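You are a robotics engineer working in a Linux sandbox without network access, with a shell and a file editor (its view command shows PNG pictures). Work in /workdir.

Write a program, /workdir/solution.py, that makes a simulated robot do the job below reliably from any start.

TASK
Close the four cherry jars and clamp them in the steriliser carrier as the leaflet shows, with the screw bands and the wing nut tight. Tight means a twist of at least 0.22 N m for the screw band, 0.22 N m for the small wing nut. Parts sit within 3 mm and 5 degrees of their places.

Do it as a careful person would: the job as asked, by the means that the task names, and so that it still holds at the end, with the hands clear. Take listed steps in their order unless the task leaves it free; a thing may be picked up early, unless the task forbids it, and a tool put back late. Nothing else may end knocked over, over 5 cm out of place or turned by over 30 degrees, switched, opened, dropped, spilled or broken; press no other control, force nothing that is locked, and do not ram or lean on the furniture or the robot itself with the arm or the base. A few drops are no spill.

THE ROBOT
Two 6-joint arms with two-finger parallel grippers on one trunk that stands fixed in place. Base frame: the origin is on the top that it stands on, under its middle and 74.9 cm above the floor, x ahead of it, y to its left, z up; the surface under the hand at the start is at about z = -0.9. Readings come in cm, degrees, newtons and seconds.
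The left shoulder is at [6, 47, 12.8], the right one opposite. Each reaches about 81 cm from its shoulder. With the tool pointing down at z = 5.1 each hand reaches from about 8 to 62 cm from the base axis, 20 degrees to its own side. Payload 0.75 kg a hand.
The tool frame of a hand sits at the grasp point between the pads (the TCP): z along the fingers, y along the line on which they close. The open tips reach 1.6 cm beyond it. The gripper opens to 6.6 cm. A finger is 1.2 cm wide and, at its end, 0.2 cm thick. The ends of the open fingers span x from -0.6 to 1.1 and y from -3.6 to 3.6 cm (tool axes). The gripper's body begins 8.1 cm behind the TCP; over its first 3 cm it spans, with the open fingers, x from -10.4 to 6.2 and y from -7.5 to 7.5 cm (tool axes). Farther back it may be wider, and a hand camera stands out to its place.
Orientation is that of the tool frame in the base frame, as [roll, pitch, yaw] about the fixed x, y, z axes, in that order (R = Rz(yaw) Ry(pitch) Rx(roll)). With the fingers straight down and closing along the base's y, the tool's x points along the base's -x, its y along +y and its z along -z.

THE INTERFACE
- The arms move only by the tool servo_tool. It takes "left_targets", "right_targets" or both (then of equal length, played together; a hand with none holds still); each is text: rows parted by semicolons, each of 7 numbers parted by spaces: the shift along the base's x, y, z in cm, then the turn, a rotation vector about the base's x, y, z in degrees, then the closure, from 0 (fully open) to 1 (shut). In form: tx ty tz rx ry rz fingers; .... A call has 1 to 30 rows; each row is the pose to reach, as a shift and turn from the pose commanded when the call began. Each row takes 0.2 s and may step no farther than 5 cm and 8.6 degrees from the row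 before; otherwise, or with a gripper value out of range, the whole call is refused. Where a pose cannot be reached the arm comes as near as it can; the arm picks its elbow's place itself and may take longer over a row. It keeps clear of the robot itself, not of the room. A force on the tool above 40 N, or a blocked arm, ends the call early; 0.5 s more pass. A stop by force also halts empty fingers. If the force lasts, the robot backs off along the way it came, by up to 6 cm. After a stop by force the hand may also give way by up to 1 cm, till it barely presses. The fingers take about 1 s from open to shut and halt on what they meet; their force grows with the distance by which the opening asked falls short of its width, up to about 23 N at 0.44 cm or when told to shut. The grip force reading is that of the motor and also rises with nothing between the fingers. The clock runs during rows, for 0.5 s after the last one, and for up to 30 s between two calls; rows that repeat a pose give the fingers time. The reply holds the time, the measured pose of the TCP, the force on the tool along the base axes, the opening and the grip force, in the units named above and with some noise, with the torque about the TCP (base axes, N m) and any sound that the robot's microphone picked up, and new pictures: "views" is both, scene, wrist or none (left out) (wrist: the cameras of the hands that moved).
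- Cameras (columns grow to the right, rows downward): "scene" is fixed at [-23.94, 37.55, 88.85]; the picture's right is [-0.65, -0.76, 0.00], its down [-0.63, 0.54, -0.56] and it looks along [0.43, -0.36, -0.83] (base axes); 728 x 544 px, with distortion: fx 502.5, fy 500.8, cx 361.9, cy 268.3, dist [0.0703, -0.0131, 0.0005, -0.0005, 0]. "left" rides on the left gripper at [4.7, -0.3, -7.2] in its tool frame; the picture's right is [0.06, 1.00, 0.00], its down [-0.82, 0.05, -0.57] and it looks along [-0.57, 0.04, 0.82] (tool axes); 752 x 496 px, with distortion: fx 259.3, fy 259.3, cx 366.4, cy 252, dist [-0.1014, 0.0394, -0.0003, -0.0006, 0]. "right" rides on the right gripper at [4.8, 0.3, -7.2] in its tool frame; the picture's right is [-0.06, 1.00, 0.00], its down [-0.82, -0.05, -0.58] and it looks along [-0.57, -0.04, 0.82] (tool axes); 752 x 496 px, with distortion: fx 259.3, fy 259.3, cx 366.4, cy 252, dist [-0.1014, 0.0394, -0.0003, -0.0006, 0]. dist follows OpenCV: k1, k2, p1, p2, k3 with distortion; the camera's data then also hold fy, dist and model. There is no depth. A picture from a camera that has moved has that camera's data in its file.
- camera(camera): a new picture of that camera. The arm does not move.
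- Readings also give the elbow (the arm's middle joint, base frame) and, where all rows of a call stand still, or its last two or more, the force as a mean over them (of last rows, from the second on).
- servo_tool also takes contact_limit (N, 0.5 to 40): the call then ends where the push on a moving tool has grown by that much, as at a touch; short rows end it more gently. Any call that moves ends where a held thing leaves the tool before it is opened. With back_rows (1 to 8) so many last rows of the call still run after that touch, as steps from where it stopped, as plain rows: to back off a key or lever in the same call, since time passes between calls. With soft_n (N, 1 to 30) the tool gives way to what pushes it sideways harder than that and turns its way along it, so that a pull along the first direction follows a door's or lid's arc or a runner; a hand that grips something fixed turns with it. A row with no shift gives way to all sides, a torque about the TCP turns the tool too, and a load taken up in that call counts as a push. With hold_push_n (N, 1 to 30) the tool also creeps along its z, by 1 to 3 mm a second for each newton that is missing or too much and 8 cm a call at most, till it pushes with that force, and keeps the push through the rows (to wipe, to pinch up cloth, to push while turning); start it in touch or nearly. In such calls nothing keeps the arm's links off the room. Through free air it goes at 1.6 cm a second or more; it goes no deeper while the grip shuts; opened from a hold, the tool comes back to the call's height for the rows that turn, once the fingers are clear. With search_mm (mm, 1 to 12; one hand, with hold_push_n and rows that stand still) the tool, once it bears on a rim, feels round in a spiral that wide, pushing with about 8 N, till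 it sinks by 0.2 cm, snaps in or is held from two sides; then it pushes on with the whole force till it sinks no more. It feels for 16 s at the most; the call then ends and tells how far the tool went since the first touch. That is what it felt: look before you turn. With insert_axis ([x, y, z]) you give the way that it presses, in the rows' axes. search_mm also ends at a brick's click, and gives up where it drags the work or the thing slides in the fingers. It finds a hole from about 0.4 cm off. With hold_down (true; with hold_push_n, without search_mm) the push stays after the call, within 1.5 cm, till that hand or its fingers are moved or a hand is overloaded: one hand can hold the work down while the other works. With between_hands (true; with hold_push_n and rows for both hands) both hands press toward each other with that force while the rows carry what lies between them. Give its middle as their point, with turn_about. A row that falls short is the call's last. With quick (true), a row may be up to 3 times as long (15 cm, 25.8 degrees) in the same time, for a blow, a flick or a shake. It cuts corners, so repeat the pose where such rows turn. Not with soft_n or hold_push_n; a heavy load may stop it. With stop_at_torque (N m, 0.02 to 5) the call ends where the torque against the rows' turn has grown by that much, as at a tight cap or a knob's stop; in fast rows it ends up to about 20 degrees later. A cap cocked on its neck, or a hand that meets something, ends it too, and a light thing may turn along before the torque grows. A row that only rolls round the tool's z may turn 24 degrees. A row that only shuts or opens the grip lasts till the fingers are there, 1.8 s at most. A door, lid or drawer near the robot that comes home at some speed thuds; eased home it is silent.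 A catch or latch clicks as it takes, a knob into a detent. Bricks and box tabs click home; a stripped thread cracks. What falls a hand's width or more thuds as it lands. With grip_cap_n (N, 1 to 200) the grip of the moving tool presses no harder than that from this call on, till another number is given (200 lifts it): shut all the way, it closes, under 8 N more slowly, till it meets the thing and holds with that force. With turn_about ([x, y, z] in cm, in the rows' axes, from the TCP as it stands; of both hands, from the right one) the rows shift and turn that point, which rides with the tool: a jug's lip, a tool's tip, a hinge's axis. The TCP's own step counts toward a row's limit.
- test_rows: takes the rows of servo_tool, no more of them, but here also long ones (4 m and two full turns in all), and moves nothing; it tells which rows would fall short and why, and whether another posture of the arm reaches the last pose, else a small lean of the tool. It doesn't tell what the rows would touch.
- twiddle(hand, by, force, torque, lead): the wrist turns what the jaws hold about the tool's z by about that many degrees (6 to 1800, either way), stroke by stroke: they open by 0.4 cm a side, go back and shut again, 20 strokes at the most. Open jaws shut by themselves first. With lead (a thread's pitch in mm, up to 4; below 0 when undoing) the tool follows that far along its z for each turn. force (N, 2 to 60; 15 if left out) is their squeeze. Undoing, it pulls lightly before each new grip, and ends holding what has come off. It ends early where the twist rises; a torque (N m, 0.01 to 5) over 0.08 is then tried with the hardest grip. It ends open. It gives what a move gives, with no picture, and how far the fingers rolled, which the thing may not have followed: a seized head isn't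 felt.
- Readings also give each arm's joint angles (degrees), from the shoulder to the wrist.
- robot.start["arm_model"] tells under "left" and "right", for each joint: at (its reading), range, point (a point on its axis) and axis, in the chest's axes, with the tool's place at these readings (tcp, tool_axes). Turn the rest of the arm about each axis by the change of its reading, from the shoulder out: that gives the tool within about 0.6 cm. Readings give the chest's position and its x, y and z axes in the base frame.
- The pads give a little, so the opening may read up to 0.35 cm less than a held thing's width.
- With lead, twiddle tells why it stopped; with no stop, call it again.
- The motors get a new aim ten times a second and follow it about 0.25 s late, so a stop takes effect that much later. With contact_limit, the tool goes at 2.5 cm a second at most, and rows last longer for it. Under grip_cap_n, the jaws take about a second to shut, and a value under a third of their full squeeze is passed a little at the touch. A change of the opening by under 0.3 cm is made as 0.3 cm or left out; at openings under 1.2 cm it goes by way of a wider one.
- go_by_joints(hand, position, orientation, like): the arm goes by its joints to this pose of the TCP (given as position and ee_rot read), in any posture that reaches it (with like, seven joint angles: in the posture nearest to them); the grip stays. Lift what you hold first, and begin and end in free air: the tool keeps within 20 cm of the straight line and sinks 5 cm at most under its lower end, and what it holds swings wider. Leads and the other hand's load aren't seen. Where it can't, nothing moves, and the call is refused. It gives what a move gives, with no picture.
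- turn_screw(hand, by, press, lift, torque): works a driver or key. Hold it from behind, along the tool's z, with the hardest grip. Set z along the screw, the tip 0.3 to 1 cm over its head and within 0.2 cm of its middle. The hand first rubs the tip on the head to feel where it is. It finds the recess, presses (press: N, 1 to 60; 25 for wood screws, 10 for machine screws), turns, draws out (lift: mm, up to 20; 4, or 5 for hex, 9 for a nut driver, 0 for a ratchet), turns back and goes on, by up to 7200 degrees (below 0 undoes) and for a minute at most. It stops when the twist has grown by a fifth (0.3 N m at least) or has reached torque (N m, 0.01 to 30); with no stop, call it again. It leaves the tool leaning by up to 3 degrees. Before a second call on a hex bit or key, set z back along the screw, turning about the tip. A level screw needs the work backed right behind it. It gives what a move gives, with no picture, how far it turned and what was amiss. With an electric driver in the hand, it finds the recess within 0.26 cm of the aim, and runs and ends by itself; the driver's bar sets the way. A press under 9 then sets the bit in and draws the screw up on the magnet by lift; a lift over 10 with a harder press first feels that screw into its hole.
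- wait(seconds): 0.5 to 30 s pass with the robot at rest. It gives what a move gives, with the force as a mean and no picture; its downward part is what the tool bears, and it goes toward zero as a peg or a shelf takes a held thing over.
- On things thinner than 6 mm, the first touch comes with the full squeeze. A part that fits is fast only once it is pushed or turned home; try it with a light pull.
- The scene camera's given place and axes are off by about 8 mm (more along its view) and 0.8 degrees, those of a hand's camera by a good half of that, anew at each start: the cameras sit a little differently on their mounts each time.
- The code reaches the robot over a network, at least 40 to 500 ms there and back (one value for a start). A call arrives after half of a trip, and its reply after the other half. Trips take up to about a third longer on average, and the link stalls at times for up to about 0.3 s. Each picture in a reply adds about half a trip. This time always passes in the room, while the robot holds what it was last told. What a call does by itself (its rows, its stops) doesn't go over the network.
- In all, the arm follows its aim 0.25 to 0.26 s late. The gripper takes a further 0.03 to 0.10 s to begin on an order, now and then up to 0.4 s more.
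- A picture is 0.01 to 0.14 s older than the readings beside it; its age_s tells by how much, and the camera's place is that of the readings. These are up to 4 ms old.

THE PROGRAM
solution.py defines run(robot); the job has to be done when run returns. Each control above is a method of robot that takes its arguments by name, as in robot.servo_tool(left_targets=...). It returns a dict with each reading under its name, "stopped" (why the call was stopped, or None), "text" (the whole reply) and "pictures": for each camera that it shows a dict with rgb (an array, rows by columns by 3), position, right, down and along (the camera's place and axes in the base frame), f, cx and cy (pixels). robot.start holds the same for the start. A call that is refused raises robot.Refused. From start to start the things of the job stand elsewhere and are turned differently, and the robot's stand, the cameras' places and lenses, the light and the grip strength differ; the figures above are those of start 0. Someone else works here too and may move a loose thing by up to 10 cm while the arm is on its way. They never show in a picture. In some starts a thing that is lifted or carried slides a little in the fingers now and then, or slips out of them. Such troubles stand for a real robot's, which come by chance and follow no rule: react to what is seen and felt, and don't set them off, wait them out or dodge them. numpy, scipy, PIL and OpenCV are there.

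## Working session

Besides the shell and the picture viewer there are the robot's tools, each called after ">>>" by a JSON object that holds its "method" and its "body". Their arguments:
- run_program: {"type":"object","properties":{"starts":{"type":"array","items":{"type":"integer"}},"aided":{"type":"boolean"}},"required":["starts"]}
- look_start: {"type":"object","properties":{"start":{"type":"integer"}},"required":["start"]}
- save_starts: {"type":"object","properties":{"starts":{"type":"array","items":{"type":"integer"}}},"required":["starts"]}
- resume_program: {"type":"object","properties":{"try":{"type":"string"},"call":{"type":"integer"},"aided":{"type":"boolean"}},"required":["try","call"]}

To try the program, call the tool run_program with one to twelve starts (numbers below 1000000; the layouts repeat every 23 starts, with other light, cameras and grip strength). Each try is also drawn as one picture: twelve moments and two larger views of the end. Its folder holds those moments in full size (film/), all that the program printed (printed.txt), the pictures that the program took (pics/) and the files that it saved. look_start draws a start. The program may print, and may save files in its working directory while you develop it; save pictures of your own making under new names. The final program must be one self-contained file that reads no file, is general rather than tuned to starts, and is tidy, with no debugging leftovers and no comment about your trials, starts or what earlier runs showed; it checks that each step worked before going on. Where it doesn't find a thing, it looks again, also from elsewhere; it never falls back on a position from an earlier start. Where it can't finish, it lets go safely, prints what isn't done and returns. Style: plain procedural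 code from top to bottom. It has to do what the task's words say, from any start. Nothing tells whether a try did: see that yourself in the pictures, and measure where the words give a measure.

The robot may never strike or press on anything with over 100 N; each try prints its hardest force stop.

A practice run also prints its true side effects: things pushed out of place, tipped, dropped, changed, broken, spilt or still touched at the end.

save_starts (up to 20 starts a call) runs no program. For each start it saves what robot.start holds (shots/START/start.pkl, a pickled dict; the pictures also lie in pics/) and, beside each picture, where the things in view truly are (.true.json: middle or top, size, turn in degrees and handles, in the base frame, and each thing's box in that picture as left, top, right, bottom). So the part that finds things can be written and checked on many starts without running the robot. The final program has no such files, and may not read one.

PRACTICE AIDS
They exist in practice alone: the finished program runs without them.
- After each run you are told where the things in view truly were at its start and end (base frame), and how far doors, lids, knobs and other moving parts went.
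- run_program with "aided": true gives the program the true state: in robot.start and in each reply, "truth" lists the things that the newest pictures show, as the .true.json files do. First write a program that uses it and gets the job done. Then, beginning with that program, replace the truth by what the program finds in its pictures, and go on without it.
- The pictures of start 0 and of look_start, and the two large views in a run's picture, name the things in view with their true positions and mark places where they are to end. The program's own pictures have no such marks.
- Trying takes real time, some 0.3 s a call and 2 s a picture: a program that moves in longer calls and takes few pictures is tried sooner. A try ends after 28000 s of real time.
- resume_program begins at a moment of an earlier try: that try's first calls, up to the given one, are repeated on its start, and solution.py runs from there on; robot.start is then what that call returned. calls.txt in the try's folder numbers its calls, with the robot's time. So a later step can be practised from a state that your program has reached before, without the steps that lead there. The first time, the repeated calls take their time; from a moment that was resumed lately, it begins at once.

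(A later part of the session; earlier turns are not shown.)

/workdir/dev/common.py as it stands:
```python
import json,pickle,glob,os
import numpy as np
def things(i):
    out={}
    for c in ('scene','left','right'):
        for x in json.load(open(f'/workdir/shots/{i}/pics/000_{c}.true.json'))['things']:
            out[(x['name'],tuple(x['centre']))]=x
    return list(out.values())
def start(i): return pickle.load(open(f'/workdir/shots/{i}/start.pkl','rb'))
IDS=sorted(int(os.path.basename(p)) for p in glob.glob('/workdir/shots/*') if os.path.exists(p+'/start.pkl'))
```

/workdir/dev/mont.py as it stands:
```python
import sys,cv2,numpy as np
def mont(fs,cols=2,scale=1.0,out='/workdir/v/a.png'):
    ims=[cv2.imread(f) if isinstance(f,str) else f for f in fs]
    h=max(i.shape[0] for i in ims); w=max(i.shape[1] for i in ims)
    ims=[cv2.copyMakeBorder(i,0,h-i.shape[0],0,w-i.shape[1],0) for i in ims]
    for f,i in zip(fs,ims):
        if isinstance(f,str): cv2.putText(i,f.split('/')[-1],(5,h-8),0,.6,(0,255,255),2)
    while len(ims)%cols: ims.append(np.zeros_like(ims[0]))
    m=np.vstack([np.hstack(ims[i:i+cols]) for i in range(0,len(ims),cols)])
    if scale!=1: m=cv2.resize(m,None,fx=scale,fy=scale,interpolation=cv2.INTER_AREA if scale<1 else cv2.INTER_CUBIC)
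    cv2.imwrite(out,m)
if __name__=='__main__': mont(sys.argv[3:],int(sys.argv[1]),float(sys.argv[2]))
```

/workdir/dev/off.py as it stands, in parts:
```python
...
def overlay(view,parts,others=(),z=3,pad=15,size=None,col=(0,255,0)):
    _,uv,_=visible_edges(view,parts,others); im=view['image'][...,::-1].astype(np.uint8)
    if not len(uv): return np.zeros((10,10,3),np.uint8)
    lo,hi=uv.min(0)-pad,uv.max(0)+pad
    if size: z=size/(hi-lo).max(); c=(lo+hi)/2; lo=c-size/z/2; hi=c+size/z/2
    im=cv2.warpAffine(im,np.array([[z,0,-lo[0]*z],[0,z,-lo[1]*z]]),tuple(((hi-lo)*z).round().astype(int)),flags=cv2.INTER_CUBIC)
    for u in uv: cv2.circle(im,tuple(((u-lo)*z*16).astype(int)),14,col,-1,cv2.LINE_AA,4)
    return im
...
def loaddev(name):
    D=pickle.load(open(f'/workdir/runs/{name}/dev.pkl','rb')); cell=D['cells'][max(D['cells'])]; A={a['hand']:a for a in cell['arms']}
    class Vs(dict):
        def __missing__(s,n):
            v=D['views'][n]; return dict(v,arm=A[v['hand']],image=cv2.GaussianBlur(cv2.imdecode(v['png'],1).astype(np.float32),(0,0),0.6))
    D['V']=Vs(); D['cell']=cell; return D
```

```bash
cd /workdir && cat src/p2_vision.py
```

```text
# ---------------------------------------------------------------- the parts

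# A finger's outline in the tool frame, with y counted from its pad.
FINGER = np.array([[-0.25, 0, 1.6], [0.8, 0, 1.6], [0.8, 0.2, 1.6], [1.9, 2.2, -3.4],
                   [2.15, 4.3, -4.0], [1.5, 4.3, -8.0], [-2.2, 0, -8.0]])
WELLS = [(4.2, 4.2), (-4.2, 4.2), (-4.2, -4.2), (4.2, -4.2)]


def spokes(corners, count):
    """The lines along a chain of corners, repeated evenly round z."""
    chains = [apply(frame(rotation=Z * 360 * k / count), corners) for k in range(count)]
    return [line for chain in chains for line in zip(chain, chain[1:])]


# Each shape stands on its foot. Its edges are rings (x, y, radius, z, side that shows: 1 near,
# -1 far, 0 both), walls (radius, z from, z to) and lines; its solids are tubes (x, y, inner and
# outer radius, z from, z to). It is sought by its edges at one level and by its tone.
SHAPES = {
    "carrier": {
        "rings": [(0, 0, 9.725, 0.7, 0)] + [(x, y, r, 2.38, side) for x, y in WELLS for r, side in ((2.885, -1), (3.195, 1))],
        "walls": [(0.4, 3, 12.3)], "lines": [],
        "solids": [(0, 0, 0, 9.7, 0, 0.68), (0, 0, 0, 0.39, 0, 12.5)] + [(x, y, 2.89, 3.19, 0, 2.38) for x, y in WELLS],
        "level": 2.38, "yaws": range(0, 90, 4), "tone": "pale"},
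    "jar": {
        "rings": [(0, 0, 2.8, 0.1, 1), (0, 0, 2.5, 7.2, 0)], "walls": [(2.8, 0.5, 5.2)], "lines": [],
        "solids": [(0, 0, 0, 2.78, 0, 5.5), (0, 0, 2.2, 2.48, 5.5, 7.2)],
        "level": 3.0, "yaws": [0], "tone": "red"},
    "stopper": {
        "rings": [(0, 0, 2.49, 1.18, -1), (0, 0, 2.49, 1.05, 1)], "walls": [], "lines": [],
        "solids": [(0, 0, 0, 2.48, 0.6, 1.18), (0, 0, 0, 1.55, 0, 1.9)],
        "level": 1.15, "yaws": [0], "tone": "pale"},
    "band": {
        "rings": [(0, 0, 2.9, 1.65, 0), (0, 0, 1.88, 1.65, 0), (0, 0, 2.9, 0, 1)], "walls": [(2.9, 0.1, 1.5)], "lines": [],
        "solids": [(0, 0, 1.89, 2.89, 1.5, 1.65), (0, 0, 2.6, 2.89, 0, 1.65)],
        "level": 1.65, "yaws": [0], "tone": "gold"},
    "cross": {
        "rings": [(0, 0, 1.205, 2.2, 0), (0, 0, 0.445, 2.2, 0)], "walls": [],
        "lines": spokes([(1.2, 1.08, 0.35), (7.2, 1.08, 0.35), (7.2, -1.08, 0.35), (1.2, -1.08, 0.35)], 4),
        "solids": [(0, 0, 0, 1.19, 0, 2.2)] + [(*direction(a)[:2] * r, 0, 1.06, 0, 0.34)
                                               for a in (0, 90, 180, 270) for r in (1.7, 2.8, 3.9, 5.0, 6.1)],
        "level": 0.35, "yaws": range(0, 90, 4), "tone": "pale"},
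    "nut": {
        "rings": [(0, 0, 0.905, 1.4, -1), (0, 0, 0.905, 0, 1), (0, 0, 0.425, 1.4, 0)], "walls": [(0.905, 0.1, 1.4)],
        "lines": [line for y in (-0.26, 0.26) for line in spokes([(1.0, y, 1.33), (2.3, y, 1.75)], 2)],
        "solids": [(0, 0, 0, 0.89, 0, 1.4)] + [(x, 0, 0, 0.25, 0.3, 1.3) for x in (-2.4, -2, -1.6, -1.2, 1.2, 1.6, 2, 2.4)],
        "level": 1.3, "yaws": range(0, 180, 10), "tone": "dark"},
    "leaflet": {
        "rings": [], "walls": [], "lines": spokes([(0, -20, 0), (0, 20, 0)], 1),
        "solids": [(x, y, 0, r, 0, top) for y in np.linspace(-20, 20, 21)
                   for x, r, top in ((1.2, 1.3, 5), (3.2, 1.5, 10), (5.2, 1.7, 17), (8.5, 2.5, 27), (15, 5, 27))],
        "level": 0.0, "yaws": range(-24, 25, 2), "tone": "pale"},
}


def edges_of(kind, eye):
    """Points and tangents along the edges of a shape, as an eye in the shape's frame sees them."""
    shape = SHAPES[kind]
    points, tangents, lines = [], [], list(shape["lines"])
    for x, y, radius, z, side in shape["rings"]:
        outward = direction(np.linspace(0, 360, int(24 + 12 * radius), endpoint=False))
        ring = outward * radius + (x, y, z)
        shows = ((eye - ring) * outward).sum(1) * side >= 0
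        points.append(ring[shows])
        tangents.append(np.cross(Z, outward[shows]))
    for radius, low, high in shape["walls"]:
        if norm(eye[:2]) > radius:
            for side in (-1, 1):
                foot = radius * direction(bearing(eye) + side * np.degrees(np.arccos(radius / norm(eye[:2]))))
                lines.append((foot + low * Z, foot + high * Z))
    for start, end in lines:
        run = np.linspace(start, end, int(norm(end - start) / 0.25) + 3)[1:-1]
        points.append(run)
        tangents.append(np.tile((end - start) / norm(end - start), (len(run), 1)))
    return np.vstack(points), np.vstack(tangents)


def hidden(points, eye, parts):
    """Which points are covered, for that eye, by the solids of the parts."""
    covered = np.zeros(len(points), bool)
    for part in parts:
        inward = inv(part["pose"])
        sight = apply(inward, eye) - apply(inward, points) + 1e-9
        start = apply(inward, points) + 0.08 * sight / norm(sight, axis=1, keepdims=True)
        for x, y, inner, outer, low, high in SHAPES[part["kind"]]["solids"]:
            enter, leave = np.clip(np.sort((np.array([[low], [high]]) - start[:, 2]) / sight[:, 2], axis=0), 0, 1)
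            offset, across = start[:, :2] - (x, y), sight[:, :2]
            closest = np.clip(-(offset * across).sum(1) / (across ** 2).sum(1), enter, leave)
            radii = norm(offset + np.array([enter, closest, leave])[..., None] * across, axis=2)
            covered |= (leave > enter) & (radii[1] < outer) & (radii.max(0) > inner)
    return covered


# ---------------------------------------------------------------- measuring in pictures

def make_view(arm, reply):
    picture = reply["pictures"][arm["hand"]]
    return {"arm": arm, "lens": {key: picture[key] for key in ("f", "fy", "cx", "cy", "dist")},
            "image": cv2.GaussianBlur(picture["rgb"].astype(np.float32), (0, 0), 0.6),
            "joints": inverse(arm["hand"], read_tool(reply, arm["hand"])),
            "opening": reply[arm["hand"] + "_grip_width"]}


def camera_of(view):
    return true_tool(view["arm"], view["joints"]) @ view["arm"]["mount"]


def project(view, camera, points):
    lens = view["lens"]
    local = apply(inv(camera), points)
    depth = np.maximum(local[..., 2], 0.05)
    x, y = local[..., 0] / depth, local[..., 1] / depth
    k1, k2, p1, p2, k3 = lens["dist"]
    r2 = np.minimum(x * x + y * y, 4.5)
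    scale = 1 + r2 * (k1 + r2 * (k2 + r2 * k3))
    return np.stack([lens["cx"] + lens["f"] * (x * scale + 2 * p1 * x * y + p2 * (r2 + 2 * x * x)),
                     lens["cy"] + lens["fy"] * (y * scale + 2 * p2 * x * y + p1 * (r2 + 2 * y * y))], -1)


def sample(image, pixels, how=cv2.INTER_LINEAR):
    pixels = np.clip(pixels, -1e4, 1e4).astype(np.float32)
    return cv2.remap(image, pixels[..., 0], pixels[..., 1], how, borderMode=cv2.BORDER_REPLICATE)


def clear_of_fingers(view):
    """A mask of the pixels that show neither a finger nor the picture's border."""
    mask = np.zeros(view["image"].shape[:2], np.uint8)
    mask[4:-4, 4:-4] = 1
    for side in (-1, 1):
        corners = (FINGER + Y * view["opening"] / 2) * (1, side, 1)
        outline = np.vstack([np.linspace(a, b, 6) for a, b in zip(corners, np.roll(corners, -1, 0))])
        polygon = [np.clip(project(view, view["arm"]["mount"], outline), -1e4, 1e4).round().astype(np.int32)]
        cv2.fillPoly(mask, polygon, 0)
        cv2.polylines(mask, polygon, True, 0, 9)
    return mask


def visible_edges(view, parts, others=()):
    """The parts' edge points that show in a view, with their pixels and the edges' normals there."""
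    camera = camera_of(view)
    points, ahead = [], []
    for part in parts:
        edge, tangents = edges_of(part["kind"], apply(inv(part["pose"]), camera[:3, 3]))
        points.append(apply(part["pose"], edge))
        ahead.append(apply(part["pose"], edge + 0.01 * tangents))
    points = np.vstack(points)
    pixels = project(view, camera, points)
    normals = (project(view, camera, np.vstack(ahead)) - pixels)[:, ::-1] * (1, -1)
    normals /= norm(normals, axis=1, keepdims=True) + 1e-12
    shows = sample(clear_of_fingers(view), pixels[None], cv2.INTER_NEAREST)[0] > 0
    shows &= ~hidden(points, camera[:3, 3], [*parts, *others])
    return points[shows], pixels[shows], normals[shows]


def seek_edges(view, pixels, normals, reach):
    """How far along each normal the likeliest edge lies, in pixels, and how clear it is (0 to 1)."""
    steps = np.arange(-reach - 1.5, reach + 1.51, 0.5)
    line = pixels[:, None] + steps[:, None] * normals[:, None]
    along = normals[:, None, ::-1] * (1, -1)
    profile = np.mean([sample(view["image"], line + k * along, cv2.INTER_CUBIC) for k in (-1.5, 0, 1.5)], 0)
    slope = np.sqrt(((profile[:, 2:] - profile[:, :-2]) ** 2).mean(2))
    before, here, after, steps = slope[:, :-2], slope[:, 1:-1], slope[:, 2:], steps[2:-2]
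    peak = (here >= before) & (here > after) & (here > 2.0)
    best = np.arange(len(pixels)), (peak * np.sqrt(here) * np.exp(-1.4 * (steps / reach) ** 2)).argmax(1)
    fine = 0.25 * (before - after)[best] / np.minimum((before + after - 2 * here)[best], -1e-6)
    return (steps[best[1]] + fine) * peak[best], np.minimum(here[best] / 10, 1) * peak[best]


def best_shift(view, pixels, normals, search):
    """The shift of the whole outline, in pixels, that lays it on the most edges."""
    shifts = np.mgrid[-search:search + 1, -search:search + 1].reshape(2, -1).T
    across, along = (sample(cv2.Scharr(view["image"], -1, *order) / 32, shifts[:, None] + pixels)
                     for order in ((1, 0), (0, 1)))
    slope = ((across + 1j * along) * (normals @ (1, -1j))[:, None])
    match = (slope ** 2).real.mean(2) / ((abs(slope) ** 2).mean(2) + 3.0 ** 2)
    return shifts[(match.mean(1) - 0.1 * (norm(shifts, axis=1) / search) ** 2).argmax()]


def fit(view, parts, spread, others=(), search=12, reaches=(5, 4, 3, 2, 2), axes=np.eye(3)):
    """Move the parts as one onto their edges in a view.

    spread tells how far off the first part may be, in three shifts and turns along the axes. Returns
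    that part's pose, the share of the edges that was found, and the fit's information matrix.
    """
    start = parts[0]["pose"]
    pose, camera = start, camera_of(view)
    axes = np.kron(np.eye(2), axes)
    prior = axes @ np.diag(np.asarray(spread, float) ** -2) @ axes.T
    for turn, reach in enumerate(reaches):
        placed = [dict(part, pose=pose @ inv(start) @ part["pose"]) for part in parts]
        points, pixels, normals = visible_edges(view, placed, others)
        if len(points) < 12:
            return start, 0.0, prior
        if turn == 0:
            offsets, clarity = normals @ best_shift(view, pixels, normals, search), 0.05
        else:
            offsets, clarity = seek_edges(view, pixels, normals, reach)
        rates = ((project(view, camera, points[:, None] + 0.01 * np.eye(3)) - pixels[:, None]) * normals[:, None]).sum(2) / 0.01
        rates = np.c_[rates, np.radians(np.cross(points - pose[:3, 3], rates))]
        step = np.zeros(6)
        for width in reach * np.array([1, 0.6, 0.4, 0.3, 0.25]):
            weighted = rates.T * clarity / (1 + ((offsets - rates @ step) / width) ** 2)
            information = weighted @ rates + prior
            step = np.linalg.solve(information, weighted @ offsets - prior @ difference(pose, start))
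        pose = moved(pose, step[:3], step[3:])
    return pose, np.mean((clarity > 0.3) & (abs(offsets - rates @ step) < 1)), information


# ---------------------------------------------------------------- finding parts on the table

CELL = 0.2


def table_map(views, low, high, height):
    """The views seen from straight above at one height: a grid, its edge directions and its tones."""
    xs, ys = np.meshgrid(np.arange(low[0], high[0], CELL), np.arange(low[1], high[1], CELL))
    grid = np.stack([xs, ys, np.full_like(xs, height)], -1)
    total, sums = np.full(xs.shape, 0.02), 0
    for view in views:
        camera = camera_of(view)
        pixels = project(view, camera, grid)
        shows = cv2.erode(sample(clear_of_fingers(view), pixels, cv2.INTER_NEAREST), np.ones((3, 3)))
        weight = shows * ((camera[2, 3] - height) / norm(grid - camera[:3, 3], axis=2)) ** 4
        flat = np.log(cv2.GaussianBlur(sample(view["image"], pixels), (0, 0), 0.7) + 10)
        slope = (cv2.Scharr(flat, -1, 1, 0) + 1j * cv2.Scharr(flat, -1, 0, 1)) / 32
        edge = (slope ** 2).mean(2) / ((abs(slope) ** 2).mean(2) + 0.035 ** 2)
        red, green, blue = np.moveaxis(flat - view["arm"]["wood"], 2, 0)
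        pale = np.clip((blue - red - 0.1) / 0.2, 0, 1)
        crimson = np.clip((red - green - 0.1) / 0.2, 0, 1)
        dark = np.clip((-red - 0.1) / 0.5, 0, 1) * np.clip((blue - red) / 0.2, 0, 1)
        gold = np.clip((2 * green - red - blue) / 0.15, 0, 1) * (1 - pale)
        sums = sums + weight * np.array([edge, pale, crimson, dark, gold])
        total += weight
    return grid, dict(zip(("edge", "pale", "red", "dark", "gold"), sums / total))


def spot(kind, views, low, high, table):
    """Likely poses of a kind of part on the table between two corners, as (score, pose), best first."""
    shape = SHAPES[kind]
    grid, maps = table_map(views, low, high, table + shape["level"])
    sides = [edges_of(kind, 1e3 * (Z + 0.1 * side * X)) for side in (-1, 1)]
    points, tangents = np.concatenate(sides, axis=1)
    level = abs(points[:, 2] - shape["level"]) < 0.5
    level &= abs(tangents[:, 2]) < 0.5
    half = int((abs(points[:, :2]).max() + 2.4) / CELL)
    cells = np.dstack(np.meshgrid(*[np.arange(-half, half + 1) * CELL] * 2))
    yaws = np.array(shape["yaws"])
    scores = []
    for yaw in yaws:
        turn = frame(rotation=Z * yaw)
        outline, body = np.zeros(cells.shape[:2], complex), np.zeros(cells.shape[:2], np.uint8)
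        column, row, _ = (apply(turn, points[level]) / CELL + half).round().astype(int).T
        np.add.at(outline, (row, column), -(apply(turn, tangents[level]) @ (1, 1j, 0)) ** 2 / max(level.sum(), 1))
        for x, y, inner, outer, _, _ in shape["solids"]:
            radius = norm(cells - apply(turn, (x, y, 0))[:2], axis=2)
            body |= (radius >= inner) & (radius <= outer)
        gap = cv2.distanceTransform(1 - body, cv2.DIST_L2, 3) * CELL
        around = (gap > 0.6) & (gap < 2.3)
        tone = correlate(maps[shape["tone"]].real, body / body.sum() - around / around.sum(), "same", "fft")
        edge = correlate(maps["edge"], outline, "same", "fft").real if level.any() else tone
        scores.append(np.sqrt(np.maximum(edge, 0) * np.maximum(tone, 0)))
    score, yaw = np.max(scores, 0), yaws[np.argmax(scores, 0)]
    peaks = np.argwhere((score >= cv2.dilate(score, np.ones((35, 35)))) & (score > 0.1))
    found = [(score[r, c], frame((*grid[r, c, :2], table), Z * yaw[r, c])) for r, c in peaks]
    return sorted(found, key=lambda entry: -entry[0])


def turned_over(kind, pose):
    """The pose of a part that stands on its head in the same place."""
    return pose @ frame(Z * max(solid[5] for solid in SHAPES[kind]["solids"]), X * 180)


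def upside_down(view, kind, pose):
    """Whether a stopper shows its orange rubber ring, or a band its hole at the bottom."""
    if kind == "stopper":
        rings = direction(np.arange(0, 360, 10))[:, None] * [[2.3], [1.0]] + 1.25 * Z
        colours = np.log(sample(view["image"], project(view, camera_of(view), apply(pose, rings))) + 10)
        rim, middle = np.median(colours @ (1, 0, -1), 0)
        return rim > middle + 0.4
    upright, inverted = (fit(view, [{"kind": kind, "pose": guess}], [0.2, 0.2, 0.2, 0.5, 0.5, 0.5])[1]
                         for guess in (pose, turned_over(kind, pose)))
    return inverted > upright + 0.08


# ---------------------------------------------------------------- calibration on the empty carrier

# How far off an arm may be: its six joint zeros, the pose of its base and that of its camera.
ARM_SPREAD = np.array([0.8, 0.3, 0.3, 3.0, 1.5, 2.5, 0.4, 0.4, 0.15, 0.35, 0.35, 0.3, 0.3, 0.3, 0.8, 0.35, 0.3, 0.45])


def note_wood(arm, views):
    """Remember the colour of the table as this arm's camera shows it."""
    arm["wood"] = np.log(np.median([view["image"][:200:4, ::4] for view in views], (0, 1, 2)) + 10)


def set_errors(arm, errors):
    shoulder = frame(SHOULDER[arm["hand"]])
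    arm["errors"], arm["offsets"] = errors, errors[:6]
    arm["base"] = shoulder @ frame(errors[6:9], errors[9:12]) @ inv(shoulder)
    arm["mount"] = arm["given mount"] @ frame(errors[12:15], errors[15:])


def solve_errors(arms, sightings, carrier):
    """Set the arms' errors so that all sightings agree on one level carrier, and return its pose."""
    def misfit(values):
        for arm, errors in zip(arms, values[4:].reshape(-1, 18)):
            set_errors(arm, errors * ARM_SPREAD)
        pose = moved(carrier, values[:3], Z * values[3])
        return np.concatenate([values[4:]] + [root @ difference(camera @ inv(camera_of(view)) @ pose, seen)
                                              for view, camera, seen, root in sightings])

    start = np.concatenate([np.zeros(4)] + [arm["errors"] / ARM_SPREAD for arm in arms])
    values = least_squares(misfit, start, loss="soft_l1", f_scale=3, max_nfev=12).x
    misfit(values)
    return moved(carrier, values[:3], Z * values[3])


def sight_carrier(view, guesses, reaches):
    """Fit the empty carrier in a view from the first guess that works, or return None."""
    for guess in guesses:
        part = {"kind": "carrier", "pose": guess}
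        pose, share, information = fit(view, [part], [2, 2, 2, 4, 4, 10], reaches=reaches)
        if share > 0.7 and len(visible_edges(view, [dict(part, pose=pose)])[0]) > 130:
            blurred = inv(inv(information) + np.diag([0.02] * 3 + [0.06] * 3) ** 2)
            return view, camera_of(view), pose, np.linalg.cholesky(blurred).T
    return None


def nearest_turn(pose, like, period):
    """The pose turned about its z by whole periods to come nearest to another."""
    return pose @ frame(rotation=Z * period * round(difference(like, pose)[5] / period))


def calibrate(arms, views, carrier):
    """Work out the errors of both arms from views of the carrier. Returns its pose, or None."""
    for arm in arms:
        sightings = []
        for view in [view for view in views if view["arm"] is arm and view.get("aimed")] * 2:
            if any(view is sighting[0] for sighting in sightings):
                continue
            centre = carrier[:3, 3]
            guesses = (nearest_turn(pose, carrier, 90) for rise in (0, 1.2, -1.2, 2.4, -2.4)
                       for _, pose in spot("carrier", [view], centre - 18, centre + 18, centre[2] + rise)[:1])
            if sighting := sight_carrier(view, guesses, (10, 10, 8, 6, 4, 3, 2)):
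                sightings.append(sighting)
                carrier = solve_errors([arm], sightings, carrier)
        arm["carrier"] = carrier
    for _ in range(2):
        sightings = [sighting for view in views if (sighting := sight_carrier(view, [view["arm"]["carrier"]], (4, 4, 3, 2)))]
        if any(sum(view["arm"] is arm for view, *_ in sightings) < 4 or abs(arm["errors"] / ARM_SPREAD).max() > 6 for arm in arms):
            return None
        carrier = solve_errors(arms, sightings, carrier)
        for arm in arms:
            arm["carrier"] = carrier
    return carrier
```

```bash
cd /workdir && cp -r src src_029 && ls && ls dev && cat dev/build.sh dev/ed.py dev/tr.sh && cat dev/harness.py | head -150
```

```text
__pycache__
dev
pics
runs
shots
solution.py
src
src_027
src_029
start0
v
a.txt
arms_true.pkl
b.txt
ba.py
ba2.py
ba_004_start0.pkl
ba_012_start0.pkl
ba_012_start1.pkl
ba_012_start2.pkl
ba_012_start3.pkl
ba_012_start4.pkl
ba_012_start6.pkl
ba_012_start7.pkl
ba_012_start8.pkl
build.sh
common.py
e1.py
e2.py
e3.py
e4.py
e5.py
e6.py
e7.py
e8.py
ed.py
fin.py
harness.py
js.py
km.py
km2.py
lib0.py
lib1.py
lib2.py
lib3.py
mont.py
off.py
sm.py
smoke.py
t1.py
t10.py
t11.py
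t12.py
t13.py
t14.py
t15.py
t16.py
t17.py
t18.py
t19.py
t2.py
t20.py
t21.py
t22.py
t23.py
t24.py
t25.py
t26.py
t3.py
t4.py
t5.py
t6.py
t7.py
t8.py
t9.py
tr.sh
tt.py
vis0.py
x1.py
x2.py
x3.py
x4.py
x5.py
x_flip.py
#!/bin/bash
# build.sh [clean | RESUME-tuple] [extra python]
cd /workdir
if [ "$1" = clean ]; then cat src/p[1-4]*.py > solution.py
else (cat src/p[1-4]*.py dev/harness.py; echo "RESUME = ${1:-None}"; echo "$2") > solution.py; fi
python3 -m py_compile solution.py && python3 -c "exec(open('solution.py').read())"
def sub(s,a,b):
    assert a in s,a; return s.replace(a,b)
def between(s,a,b,new):
    i=s.index(a); j=s.index(b,i) if b else len(s); return s[:i]+new+s[j:]
N={1:'p1_geometry',2:'p2_vision',3:'p3_motion',4:'p4_task'}
def rd(i): return open(f'/workdir/src/{N[i]}.py').read()
def wr(i,s): open(f'/workdir/src/{N[i]}.py','w').write(s)
#!/bin/bash
# tr.sh run from to : trace lines ; tr.sh run : summary
f=/workdir/runs/$1/trace.txt
if [ -z "$2" ]; then grep -E "ROUTE|PICK|INSERT|INSPECT|TIGHTEN|DAB False|RUN_DOWN True|!!|PARTS|Error|LOWER" $f | grep -v "PICK True\|INSERT True" | sed 's/array//g' | cut -c1-${W:-150}
else awk -v a=$2 -v b=$3 '$1>=a && $1<=b' $f | grep -v "look 1\|NOTHING" | sed 's/array//g; s/  */ /g' | cut -c1-${W:-190}; fi


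# ================= development harness =================
import pickle, sys, time, traceback, copy
np.set_printoptions(precision=2, suppress=True, linewidth=220, legacy='1.25')
DEV = dict(n=0, fits=[], truth={}, out=None, cell=None, clock=0, views={})
def say(*a): print(DEV['n'], 't%.0f' % DEV['clock'], *a, file=DEV['out'], flush=True)
def stack(): return '>'.join([f.name for f in traceback.extract_stack() if f.name in OWN and f.name not in ('run','fit_all','play','move','move_freely','fit','install','head_for','relax')][-3:])
def strip(arm): return {k: v for k, v in arm.items() if k not in ('robot', 'reply')}
class Tap:
    def __init__(s, r): s.r = r; s.start = r.start; s.Refused = r.Refused
    def test_rows(s, **k): DEV['n'] += 1; return s.r.test_rows(**k)
    def servo_tool(s, **k):
        r = s.r.servo_tool(**k); DEV['n'] += 1; DEV['clock'] = r['clock']; h = 'left' if 'left_targets' in k else 'right'; c = DEV['cell']
        arm = [a for a in c['arms'] if a['hand'] == h][0]; q = inverse(h, read_tool(r, h)); T = true_tool(arm, q)
        C = DEV.setdefault('C', {}).setdefault(h, read_tool(s.start, h)); row = np.array(k[h + '_targets'].split(';')[-1].split(), float); C = DEV['C'][h] = moved(C, row[:3], row[3:6])
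        DEV.setdefault('log', []).append((DEV['n'], h, stack(), q, inverse(h, C), np.r_[r[h + '_wrist_force'], r[h + '_wrist_torque']], row))
        ex = {a: b for a, b in r.items() if not any(x in a for x in ('position','ee_rot','wrist_','grip_width','finger_force','joint','elbow','chest','clock','text','pictures','truth','stopped','mean force','arm_model','so far'))}
        say('  .', h[0], stack(), k[h + '_targets'].count(';') + 1, T[:3, 3] - Z * c['table'], 'tl', np.degrees(T[:2, 2]).round(1), 'q5 %.1f' % q[5], 'F', r[h + '_wrist_force'], 'Tz', r[h + '_wrist_torque'][2], 'w', r[h + '_grip_width'], r[h + '_finger_force'], r['stopped'] or '', ex or '')
        if r['stopped'] and 'torque' not in r['stopped'] or ex: say('!!', stack(), r['stopped'], ex)
        if r['pictures']: DEV['truth'] = r.get('truth', []); DEV['rgb'] = r['pictures'][h]['rgb']
        return r
OWN = {k for k, v in list(globals().items()) if getattr(v, '__code__', None) and v.__globals__ is globals()} - {'say', 'stack'}
def tap(name, after):
    f = globals()[name]
    def g(*a, **k):
        t = time.process_time(); r = f(*a, **k); DEV['dt'] = time.process_time() - t; after(r, *a, **k); return r
    globals()[name] = g
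def after_view(v, arm, reply):
    v['n'] = DEV['n']; v['truth'] = DEV['truth']
    DEV['views'][v['n']] = dict({k: x for k, x in v.items() if k not in ('image', 'arm')}, hand=arm['hand'], png=cv2.imencode('.png', DEV['rgb'])[1])
def after_fit(r, view, parts, spread, others=(), **k):
    if 'sight_carrier' in stack(): return
    kind = parts[0]['kind']; t = [t for t in view['truth'] if kind in t['name']]; s = ''
    if t:
        t = min(t, key=lambda t: norm(t['centre'] - r[0][:3, 3])); s = 'TRUE %s %s yaw %s tilt %s' % (t['centre'][:2], t['foot_top_z'][0], t['yaw'], t['tilt'])
    say(' fit', stack(), kind, r[0][:3, 3], 'yaw %.0f' % bearing(r[0][:, 0]), 'd', difference(r[0], parts[0]['pose']), 'share %.2f' % r[1], s)
    DEV['fits'].append(dict(n=view['n'], parts=copy.deepcopy(parts), spread=spread, others=copy.deepcopy(list(others)), k=k, pose=r[0], share=r[1], where=stack()))
def snapshot(cell):
    DEV.setdefault('cells', {})[DEV['n']] = copy.deepcopy(dict(cell, arms=[strip(a) for a in cell['arms']]))
def after_route(r, cell, kind, seats):
    snapshot(cell); rt = r[2]
    say('ROUTE', kind, r[0]['pose'][:2, 3], 'merit %.2f' % rt['merit'], 'cpu %.1f' % DEV['dt'], *([rt['arm']['hand'], 'to', rt['to'][:2, 3], 'lean %.0f' % np.degrees(np.arccos(-rt['grip'][2, 2].clip(-1, 1)))] + [rt['arm']['slack']] if 'arm' in rt else []))
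tap('play', lambda *a, **k: snapshot(DEV['cell'])); tap('move_freely', lambda *a, **k: snapshot(DEV['cell']))
tap('make_view', after_view); tap('fit', after_fit); tap('choose_route', after_route)
tap('list_parts', lambda r, cell, views: say('PARTS cpu %.1f' % DEV['dt'], [(p['kind'], *p['pose'][:2, 3].round(1).tolist()) for p in cell['loose']]))
tap('calibrate', lambda r, arms, *a: say('CAL cpu %.1f' % DEV['dt'], None if r is None else r[:3, 3], *[a['errors'].round(1) for a in arms]))
for nm in ('pick', 'insert', 'lower', 'tighten', 'dab', 'run_down'): tap(nm, lambda r, *a, nm=nm, **k: say(nm.upper(), "%.2f" % r if isinstance(r, float) else r))
tap('inspect', lambda r, cell, arm, kind, seat, *a: say('INSPECT', kind, None if r is None else (r[:3, 3], difference(r, seat))))
tap('settle', lambda r, *a, **k: r or say('!! settle failed', stack()))
real_run, real_bearings, real_fit_all = run, get_bearings, fit_all
def get_bearings(cell):
    DEV['cell'] = cell
    if not RESUME: return real_bearings(cell)
    cs = pickle.load(open('/workdir/runs/%s/dev.pkl' % RESUME[0], 'rb'))['cells']; old = cs[max(n for n in cs if n <= RESUME[1])]; DEV['n'] = RESUME[1]
    for a, b in zip(cell['arms'], old.pop('arms')): a.update({k: v for k, v in b.items() if RESUME[1] in cs or k not in ('aim', 'joints', 'closure', 'command')})
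    cell.update(old)
def run(robot):
    DEV['out'] = open('trace.txt', 'w'); t = Tap(robot)
    if RESUME: t.start = dict(robot.start, pictures=pickle.load(open('/workdir/shots/0/start.pkl', 'rb'))['pictures'])
    try: real_run(t)
    except BaseException: say(traceback.format_exc()); print(traceback.format_exc()[-600:])
    finally:
        snapshot(DEV['cell']); pickle.dump({k: DEV[k] for k in ('fits', 'views', 'cells', 'log')}, open('dev.pkl', 'wb'))
```

```bash
cd /workdir && cat dev/off.py dev/t12.py dev/fin.py dev/sm.py; ls tries | tail -30; ls shots | tr '\n' ' '
```

```text
import pickle,sys,time
from mont import mont
for f in ('p1_geometry','p2_vision'): exec(open(f'/workdir/src/{f}.py').read())
np.set_printoptions(precision=2,suppress=True,linewidth=220,legacy='1.25')
KIND={'small cherry jar':'jar','glass stopper':'stopper','hold-down cross':'cross','screw band':'band','small wing nut':'nut','steriliser carrier':'carrier','leaflet':'leaflet'}
def loadrun(st,run='012'):
    L=pickle.load(open(f'/workdir/runs/{run}_start{st}/log.pkl','rb')); B=pickle.load(open(f'/workdir/dev/ba_012_start{st}.pkl','rb'))
    parts=[dict(kind=KIND[t['name']],pose=frame([*t['centre'][:2],B['z0']],Z*t['yaw'])) for t in B['th']]
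    return L,parts,B['z0']
def overlay(view,parts,others=(),z=3,pad=15,size=None,col=(0,255,0)):
    _,uv,_=visible_edges(view,parts,others); im=view['image'][...,::-1].astype(np.uint8)
    if not len(uv): return np.zeros((10,10,3),np.uint8)
    lo,hi=uv.min(0)-pad,uv.max(0)+pad
    if size: z=size/(hi-lo).max(); c=(lo+hi)/2; lo=c-size/z/2; hi=c+size/z/2
    im=cv2.warpAffine(im,np.array([[z,0,-lo[0]*z],[0,z,-lo[1]*z]]),tuple(((hi-lo)*z).round().astype(int)),flags=cv2.INTER_CUBIC)
    for u in uv: cv2.circle(im,tuple(((u-lo)*z*16).astype(int)),14,col,-1,cv2.LINE_AA,4)
    return im
def geofit(kind,make,g,obs,keys,reaches=(5,4,3,3,2,2),sd=(.1,.1,.1,.2,.2,1)):
    """obs: list of (view,pose,others); returns refined g and poses"""
    poses=[o[1] for o in obs]; n=len(keys); g0=dict(g)
    for reach in reaches:
        H=np.zeros((n+6*len(obs),)*2); b=np.zeros(len(H)); R=[]
        for i,(v,P0,others) in enumerate(obs):
            P=poses[i]; cam=camera_of(v); eye=apply(inv(P),cam[:3,3]); SHAPES[kind].update(make(g))
            E,_=edges_of(kind,eye); W=apply(P,E); pts,uv,nn=visible_edges(v,[dict(kind=kind,pose=P)],others)
            s=slice(n+6*i,n+6*i+6); pr=np.diag(np.array(sd,float)**-2); H[s,s]+=pr; b[s]-=pr@difference(P,P0)
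            if len(pts)<5: continue
            idx=[np.argmin(norm(W-p,axis=1)) for p in pts]; off,w=seek_edges(v,uv,nn,reach); w=w/(1+(off/(reach/3))**2)
            r=((project(v,cam,pts[:,None]+0.01*np.eye(3))-uv[:,None])*nn[:,None]).sum(2)/0.01
            Jm=np.zeros((len(pts),len(H))); Jm[:,s]=np.c_[r,np.radians(np.cross(pts-P[:3,3],r))]
            for j,k in enumerate(keys):
                for e in (1e-5,-1e-5):
                    SHAPES[kind].update(make({**g,k:g[k]+e})); E2,_=edges_of(kind,eye)
                    if len(E2)==len(E): Jm[:,j]=((apply(P,E2)-W)[idx]*r).sum(1)/e; break
            H+=Jm.T*w@Jm; b+=Jm.T*w@off; R.append(off[w>0])
        H[:n,:n]+=np.eye(n)*10; b[:n]-=10*np.array([g[k]-g0[k] for k in keys]); x=np.linalg.solve(H,b)
        for j,k in enumerate(keys): g[k]+=x[j]
        poses=[moved(P,d[:3],d[3:]) for P,d in zip(poses,x[n:].reshape(-1,6))]
    SHAPES[kind].update(make(g)); print(kind,{k:round(float(v),3) for k,v in g.items()},'res',np.median(abs(np.concatenate(R))).round(2))
    return poses
def loaddev(name):
    D=pickle.load(open(f'/workdir/runs/{name}/dev.pkl','rb')); cell=D['cells'][max(D['cells'])]; A={a['hand']:a for a in cell['arms']}
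    class Vs(dict):
        def __missing__(s,n):
            v=D['views'][n]; return dict(v,arm=A[v['hand']],image=cv2.GaussianBlur(cv2.imdecode(v['png'],1).astype(np.float32),(0,0),0.6))
    D['V']=Vs(); D['cell']=cell; return D
from off import *
from common import things, IDS, start
for f in ('p3_motion','p4_task'): exec(open(f'/workdir/src/{f}.py').read())
class R: pass
for st in map(int,sys.argv[1:]):
    th=things(st); r=R(); r.start=start(st); z0=th[0]['foot_top_z'][0]
    P=[dict(kind=KIND[t['name']],pose=frame([*t['centre'][:2],z0],Z*t['yaw'])) for t in th]
    for p in P:
        if p['kind']=='leaflet': p['pose']=p['pose']@frame(rotation=Z*90)@frame(-9.65*X)
    C=[p for p in P if p['kind']=='carrier']
    if not C: continue
    cell=dict(arms=[new_arm(r,h) for h in SIDE],table=z0,loose=[p for p in P if p['kind']!='carrier'],placed=[],tried=[],carrier=C[0]['pose']); out=''; t=time.time()
    for kind in SEATS:
        out+=' | '
        while (seats:=empty_seats(cell,kind)) and any(p['kind']==kind for p in cell['loose']):
            part,i,rt=choose_route(cell,kind,seats)
            if rt['merit']==-np.inf:
                rt=plan_relay(cell,part,cell['carrier']@seats[i]); out+='RELAY%s>%s '%(part['pose'][:2,3],rt and rt['to'][:2,3])
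            if rt: out+='%s%.0f(%.1f) '%(rt['arm']['hand'][0],np.degrees(np.arccos(-rt['grip'][2,2].clip(-1,1))),rt['merit'])
            if kind=='band':
                a,p,g=plan_strokes(cell,kind,cell['carrier']@seats[i]); out+='' if a else 'NOSTROKE '
            cell['loose']=[p for p in cell['loose'] if p is not part]; cell['placed'].append(dict(kind=kind,seat=seats[i]))
    print(st,out,'%.0fs'%(time.time()-t),flush=True)
import pickle,glob,sys,numpy as np
for d in sorted(glob.glob('/workdir/runs/%s_*'%sys.argv[1]),key=lambda d:int(d.split('start')[1])):
    D=pickle.load(open(d+'/dev.pkl','rb')); ns=sorted(D['views']); tr=D['views'][ns[-1]]['truth']
    c0=[t for n in ns for t in D['views'][n]['truth'] if 'carrier' in t['name']][0]
    c=[t for t in tr if 'carrier' in t['name']]
    if not c: continue
    c=c[0]; a=np.radians(c['yaw']); R=np.array([[np.cos(a),np.sin(a)],[-np.sin(a),np.cos(a)]]); o=[]
    for k in ('jar','stopper','band','cross','nut'):
        e=[]
        for t in tr:
            p=R@(np.array(t['centre'][:2])-c['centre'][:2])
            if k in t['name'] and np.hypot(*p)<9: e.append((np.hypot(*(abs(p)-4.2*(k not in('cross','nut')))),t['centre'][2]-c['foot_top_z'][0],t['tilt'],(t['yaw']-c['yaw'])%90-45))
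        if e: e=np.array(e); o.append('%s%d %.2f z%.1f-%.1f t%d'%(k[0],len(e),e[:,0].max(),e[:,1].min(),e[:,1].max(),e[:,2].max())+(' yaw %d'%e[0,3] if k=='cross' else ''))
    print(d.split('_')[-1],'car moved %.1f %d|'%(np.hypot(*(np.array(c['centre'])-c0['centre'])[:2]),c['yaw']-c0['yaw']),' | '.join(o))
"""compact event string per run: sm.py RUNPREFIX..."""
import sys,re,glob,os
for pre in sys.argv[1:]:
  for d in sorted(glob.glob(f'/workdir/runs/{pre}'+('' if 'start' in pre else '_*')),key=lambda d:int(d.split('start')[1])):
    out=[]; grip={}
    for l in open(d+'/trace.txt'):
        if 'so far' in l: continue
        w=l.split(); n=w[0] if w else ''
        m=re.search(r'\. (.) pick>rise .* w \S+ (\S+)',l)
        if m: grip[m[1]]=round(float(m[2]))
        if ' ROUTE ' in l: out.append('|'+w[3][0].upper()+(re.search(r'(left|right)',l)[1][0]+w[w.index('lean')+1] if 'lean' in w else 'RELAY'))
        elif 'PICK False' in l: out.append('nopick@'+n)
        elif 'INSERT False' in l: out.append('noinsert@'+n)
        elif 'DAB False' in l: out.append('d')
        elif 'TIGHTEN' in l: out.append(w[3][2:] if w[3][0]=='0' and len(w[3])>2 else w[3])
        elif 'LOWER' in l and float(w[3])>=.3: out.append('low'+w[3])
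        elif 'INSPECT' in l and 'None' in l: out.append('unseen@'+n)
        elif 'PARTS' in l and out: out.append('survey')
        elif 'Traceback' in l: out.append('CRASH')
        elif '!!' in l: out.append(('SLIP' if 'left the tool' in l else 'reach' if 'out of reach' in l else 'settle' if 'settle failed' in l else 'FORCE' if 'force' in l else l.split('!!')[1].strip()[-40:])+'@'+n)
    print(os.path.basename(d),*grip.values(),' '.join(out).replace(' |','|')[:420])
0 1 10 11 12 13 14 15 16 17 18 19 2 20 21 22 3 4 6 7 8 9 ls: cannot access 'tries': No such file or directory
```

```bash
cd /workdir && ls runs | tr '\n' ' ' | cut -c1-2500; echo; for d in runs/027_* runs/029_*; do grep -H " fit .*close_in" $d/trace.txt | awk '{for(i=1;i<=NF;i++) if($i=="share" && $(i+1)<0.5) print}' | sed 's/runs\///; s/\/trace.txt//; s/  */ /g' | cut -c1-200; done
```

```text
003_start4 004_start0 005_start0 006_start0 007_start0 008_start0 009_start0 010_start0 011_start0 011_start1 011_start2 011_start3 012_start0 012_start1 012_start2 012_start3 012_start4 012_start6 012_start7 012_start8 013_start0 013_start4 014_start0 014_start2 015_start0 015_start2 016_start0 017_start0 018_start0 019_start0 020_start0 020_start1 020_start6 021_start0 022_start0 022_start1 022_start6 023_start6 024_start6 025_start6 026_start6 027_start0 027_start1 027_start10 027_start11 027_start12 027_start13 027_start2 027_start3 027_start4 027_start7 027_start8 027_start9 028_start0 028_start3 029_start1 029_start11 029_start14 029_start15 029_start16 029_start17 029_start18 029_start19 029_start20 029_start21 029_start22 029_start9 

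027_start0:54 t120 fit pick>close_in jar [ 6.08 26.83 -1.16] yaw -90 d [-0.08 -0.26 -0. 0. -0. -0. ] share 0.06 TRUE [7.4, 20.5] -0.9 yaw -124.0 tilt 0
027_start2:123 t218 fit pick>close_in jar [ 9.82 2.88 -0.44] yaw -30 d [ 0.02 -0.06 -0. -0. -0. -0.01] share 0.35 TRUE [10.0, 2.8] -0.5 yaw 47.0 tilt 0
027_start2:154 t272 fit pick>close_in jar [ 9.87 2.87 -0.49] yaw -30 d [ 0.08 -0.06 -0.03 -0. -0. -0.02] share 0.46 TRUE [10.0, 2.8] -0.5 yaw 47.0 tilt 0
027_start2:157 t275 fit pick>close_in jar [ 9.91 2.81 -0.52] yaw -30 d [ 0.04 -0.06 -0.03 0. -0. 0.01] share 0.49 TRUE [10.0, 2.8] -0.5 yaw 47.0 tilt 0
027_start2:219 t375 fit pick>close_in stopper [ 35.11 -32.11 -0.51] yaw 30 d [ 0.12 -0.06 0. -0. -0. -0. ] share 0.04 TRUE [42.4, -37.6] -0.5 yaw 57.0 tilt 0
027_start4:124 t257 fit pick>close_in jar [ 9.01 3.86 -0.48] yaw 15 d [-0.03 0.07 -0.01 0. -0. 0. ] share 0.43 TRUE [9.9, 3.9] -0.4 yaw 159.0 tilt 0
027_start8:165 t348 fit pick>close_in jar [46.77 1.12 -0.45] yaw 45 d [ 0.06 -0.1 0.01 -0. 0. -0. ] share 0.04 TRUE [54.3, 6.3] -0.3 yaw 57.0 tilt 0
029_start11:740 t1042 fit pick>close_in nut [16.55 40.97 -0.49] yaw 84 d [ 0.15 -0.03 0.02 0. 0. 4.23] share 0.37 TRUE [17.5, 39.0] -0.3 yaw -56.0 tilt 0
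029_start11:769 t1101 fit pick>close_in nut [16.54 40.96 -0.5 ] yaw 83 d [ 0.14 -0.04 0.02 0. 0. 2.75] share 0.29 TRUE [17.5, 39.0] -0.3 yaw -56.0 tilt 0
029_start15:96 t213 fit pick>close_in jar [12.92 15.14 -0.35] yaw -75 d [-0.01 0.01 0.01 0.01 0.01 -0.04] share 0.49 TRUE [12.2, 15.3] -0.2 yaw -137.0 tilt 0
029_start15:120 t254 fit pick>close_in jar [ 8.35 31.43 -0.37] yaw -75 d [ 0.04 0.02 -0.01 -0. -0. -0.01] share 0.43 TRUE [7.6, 31.3] -0.2 yaw 164.0 tilt 0
029_start16:96 t219 fit pick>close_in jar [24.28 15.11 -0.76] yaw -60 d [-0.04 -0.1 0.01 -0. 0. -0. ] share 0.01 TRUE [24.2, 22.6] -0.6 yaw -78.0 tilt 0
029_start20:156 t297 fit pick>close_in stopper [ 49.66 -22.5 -0.77] yaw 30 d [-0.17 0.01 -0.03 -0. 0. -0. ] share 0.09 TRUE [55.9, -19.2] -0.5 yaw 157.0 tilt 0
029_start21:125 t246 fit pick>close_in jar [19.03 20.08 -0.99] yaw 75 d [ 0.23 -0.32 -0.02 0. -0. -0. ] share 0.28 TRUE [17.7, 18.8] -0.8 yaw -151.0 tilt 0
029_start21:155 t300 fit pick>close_in jar [18.3 18.9 -0.93] yaw -75 d [ 0.05 -0.09 0.03 -0. 0. -0. ] share 0.31 TRUE [17.7, 18.8] -0.8 yaw -151.0 tilt 0
029_start21:184 t357 fit pick>close_in jar [18.97 20.72 -1.01] yaw 75 d [ 0.17 -0.28 -0.04 0.01 -0. -0. ] share 0.33 TRUE [17.7, 18.8] -0.8 yaw -151.0 tilt 0
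```

```bash
cd /workdir && python3 dev/sm.py 029; cat dev/t17.py; for d in runs/029_*; do awk '/ROUTE nut/{f=1} f && /close_in>shut/' $d/trace.txt | sed 's/.* w /w /' | tail -1; done
```

```text
029_start1 25 25 |Jl0|Jl0|Jl0|Jl0|Sr0|Sr0 SLIP@169 noinsert@170 survey|Sr0|Sl0|Sl0 SLIP@255 nopick@257 survey|Sl0|Br0 35|Br0 36|Bl16 36|Br8 34|Cl0 low1.70 low1.70 low1.65|Nl0 41
029_start9 33 31 |Jl0|Jl0|Jl0|Jl0 d d d d|Sr0|Sl0|Sr8 SLIP@235 survey|Sr8|Sr24|Br0 36|Br8 34|Bl24 36|Bl24 36|Cl0 low1.65|Nl0 41
029_start11 33 33 |Jl0|Jl0|Jl0|Jl0|Sr0|Sr0|Sl0|Sr8|Br0 36|Br0 29 30 35|Br8 36|Bl8 34|Cl0|NRELAY nopick@742 survey|NRELAY nopick@771 survey|NRELAY reach@799 reach@801 settle@801 nopick@803 survey|NRELAY nopick@830 survey|NRELAY nopick@857 survey|NRELAY survey|NRELAY survey
029_start14 24 23 |Jl0|Jl0|Jl0|Jl16|Sl0|Sr8|Sr16|Sl32|Br8 37|Bl8 35|Bl0 36|Br16 38|Cl0 SLIP@731 survey|Cl0|Nl0 42
029_start15 33 32 |Jl0 d d|Jl0|Jl8|Jr24|Sr0|Sr0|Sr0|Sr0|Br0 36|Br0 36|Br0 37|Br0 35|Cl0|Nl0 d 54
029_start16 33 33 |Jl0|Jl0|Jl0 nopick@98 survey|Jl0|Jr16|Sr0|Sr0|Sr0 d d d d|Sr0|Br0 37|Br0 38|Br0 36|Br0 36|Cl0|Nl0 40
029_start17 25 25 |Jl0|Jl0 d|Jl0|Jl0|Sr0|Sr0|Sl0|Sr0 d|Br0 36|Br0 37|Br0 27 31 28|Br8 09 34|Cl16 low1.62|Nl0 38 44
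029_start18 26 26 |Jl0|Jl0|Jl0|Jl0|Sr0|Sl8|Sr0|Sl16|Br0 low0.40 30 29 37|Br0 28 31 34|Br16 34|Bl24 27 35|Cl0 low1.57 low1.59|Nl0 reach@924 settle@924 nopick@926 survey|Nl0 45
029_start19 28 29 |Jl0|Jl0|Jr0|Jl0|Sr0|Sr0|Sr0|Sl8|Br0 34|Br0 39|Br0 35|Br16 34|Cl0 low1.60 low1.62 low1.62 low1.59 low1.61|Nl0 06 18 unseen@1062
029_start20 27 27 |Jl0|Jl0|Jl0|Jl0 d d|Sr0 nopick@158 survey|Sr0 SLIP@195 noinsert@197 survey|Sl0|Sr0|Sr8|Sr24|Br0 35|Bl8 34|Br8 36|Br24 36|Cl0 low1.52|Nl0 d 45
029_start21 26 |Jl0|Jl0|Jl8|Jr32 nopick@127 survey|Jl16 nopick@157 survey|Jr40 nopick@186 survey|Jl16 low1.45 low1.00 low0.45 unseen@261 survey survey survey survey
029_start22 33 33 |Jl0|Jl0|Jl0|Jl0|Sr0|Sr0|Sl16|Sr16|Br0 35|Br0 35|Br16 36|Br16 38|Cl0 low1.61 low1.62 low1.65 low1.63 low1.50|Nl0 40
import pickle,glob,sys
for f in sorted(glob.glob('/workdir/src/p[1-4]*.py')): exec(open(f).read())
np.set_printoptions(precision=2,suppress=True,linewidth=200)
R={}
for d in sorted(glob.glob('/workdir/runs/%s_*'%sys.argv[1])):
    D=pickle.load(open(d+'/dev.pkl','rb')); F=D['fits']; L={l[0]:l for l in D['log']}
    for i,f in enumerate(F[:-1]):
        if 'insert>in_hand' in f['where'] and 'travel' in L[f['n']-1][2] and 'assembly' in F[i+1]['where']:
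            n=f['n']; k=f['parts'][0]['kind']; car=F[i+1]['pose']; tr=D['views'][n]['truth']
            t=min([t for t in tr if k in t['name']],key=lambda t:norm(t['centre']-f['pose'][:3,3])); c=[t for t in tr if 'carrier' in t['name']][0]
            h={'jar':3.6,'stopper':.95,'band':.82,'cross':1.1,'nut':.9}[k]
            e=apply(f['pose'],Z*h)-car[:3,3]-(np.array(t['centre'])-[*c['centre'][:2],c['foot_top_z'][0]]); tl=np.degrees(np.arccos(f['pose'][2,2])); dd=difference(f['pose'],f['parts'][0]['pose'])
            if norm(e)>.33 or abs(tl-t['tilt'])>2.5 or norm(dd[:3])>.4: print(d[-7:],n,k,'err',e,'tilt %.1f'%tl,t['tilt'],'share %.2f'%f['share'],'d',dd[:3])
            else: R.setdefault(k,[]).append([*e,f['share']])
for k,r in R.items(): print(k,len(r),np.mean(r,0),np.std(r,0),np.min(r,0)[3])
w 1.6 24.6  
w 1.59 23.9  
w 1.59 32.9  
w 1.56 32.8  
w 1.59 25.2  
w 5.26 25.7  
w 1.58 28.9  
w 1.59 26.9  
w 1.58 32.6  
w 1.58 32.9  
```

```bash
cd /workdir/dev && cat t14.py; cat > t30.py <<'E'
from off import *
ims=[]
for run,n in [('029_start21',155),('027_start2',123),('027_start2',154),('027_start4',124),('029_start15',96),('029_start15',120)]:
    D=loaddev(run); f=[f for f in D['fits'] if f['n']==n][0]; v=D['V'][n]
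    ims.append(overlay(v,[dict(kind='jar',pose=f['pose'])],f['others'],size=420,pad=25))
cv2.imwrite('../v/a.png',np.vstack([np.hstack(ims[:3]),np.hstack(ims[3:])]))
E
OMP_NUM_THREADS=1 python3 t30.py
```

```text
from off import *
D=loaddev(sys.argv[1]); ims=[]
for n in map(int,sys.argv[3:]):
    im=D['V'][n]['image'][...,::-1].astype(np.uint8).copy(); cv2.putText(im,str(n),(5,25),0,.8,(0,255,255),2)
    for f in D['fits']:
        if f['n']==n:
            M=f['pose']@inv(f['parts'][0]['pose'])
            for u in visible_edges(D['V'][n],[dict(p,pose=M@p['pose']) for p in f['parts']],f['others'])[1]: cv2.circle(im,tuple((u*16).astype(int)),12,(0,255,0) if len(f['parts'])>1 else (255,0,255),-1,cv2.LINE_AA,4)
    ims.append(im[:,126:626])
mont(ims,min(len(ims),int(sys.argv[2])),1)
```

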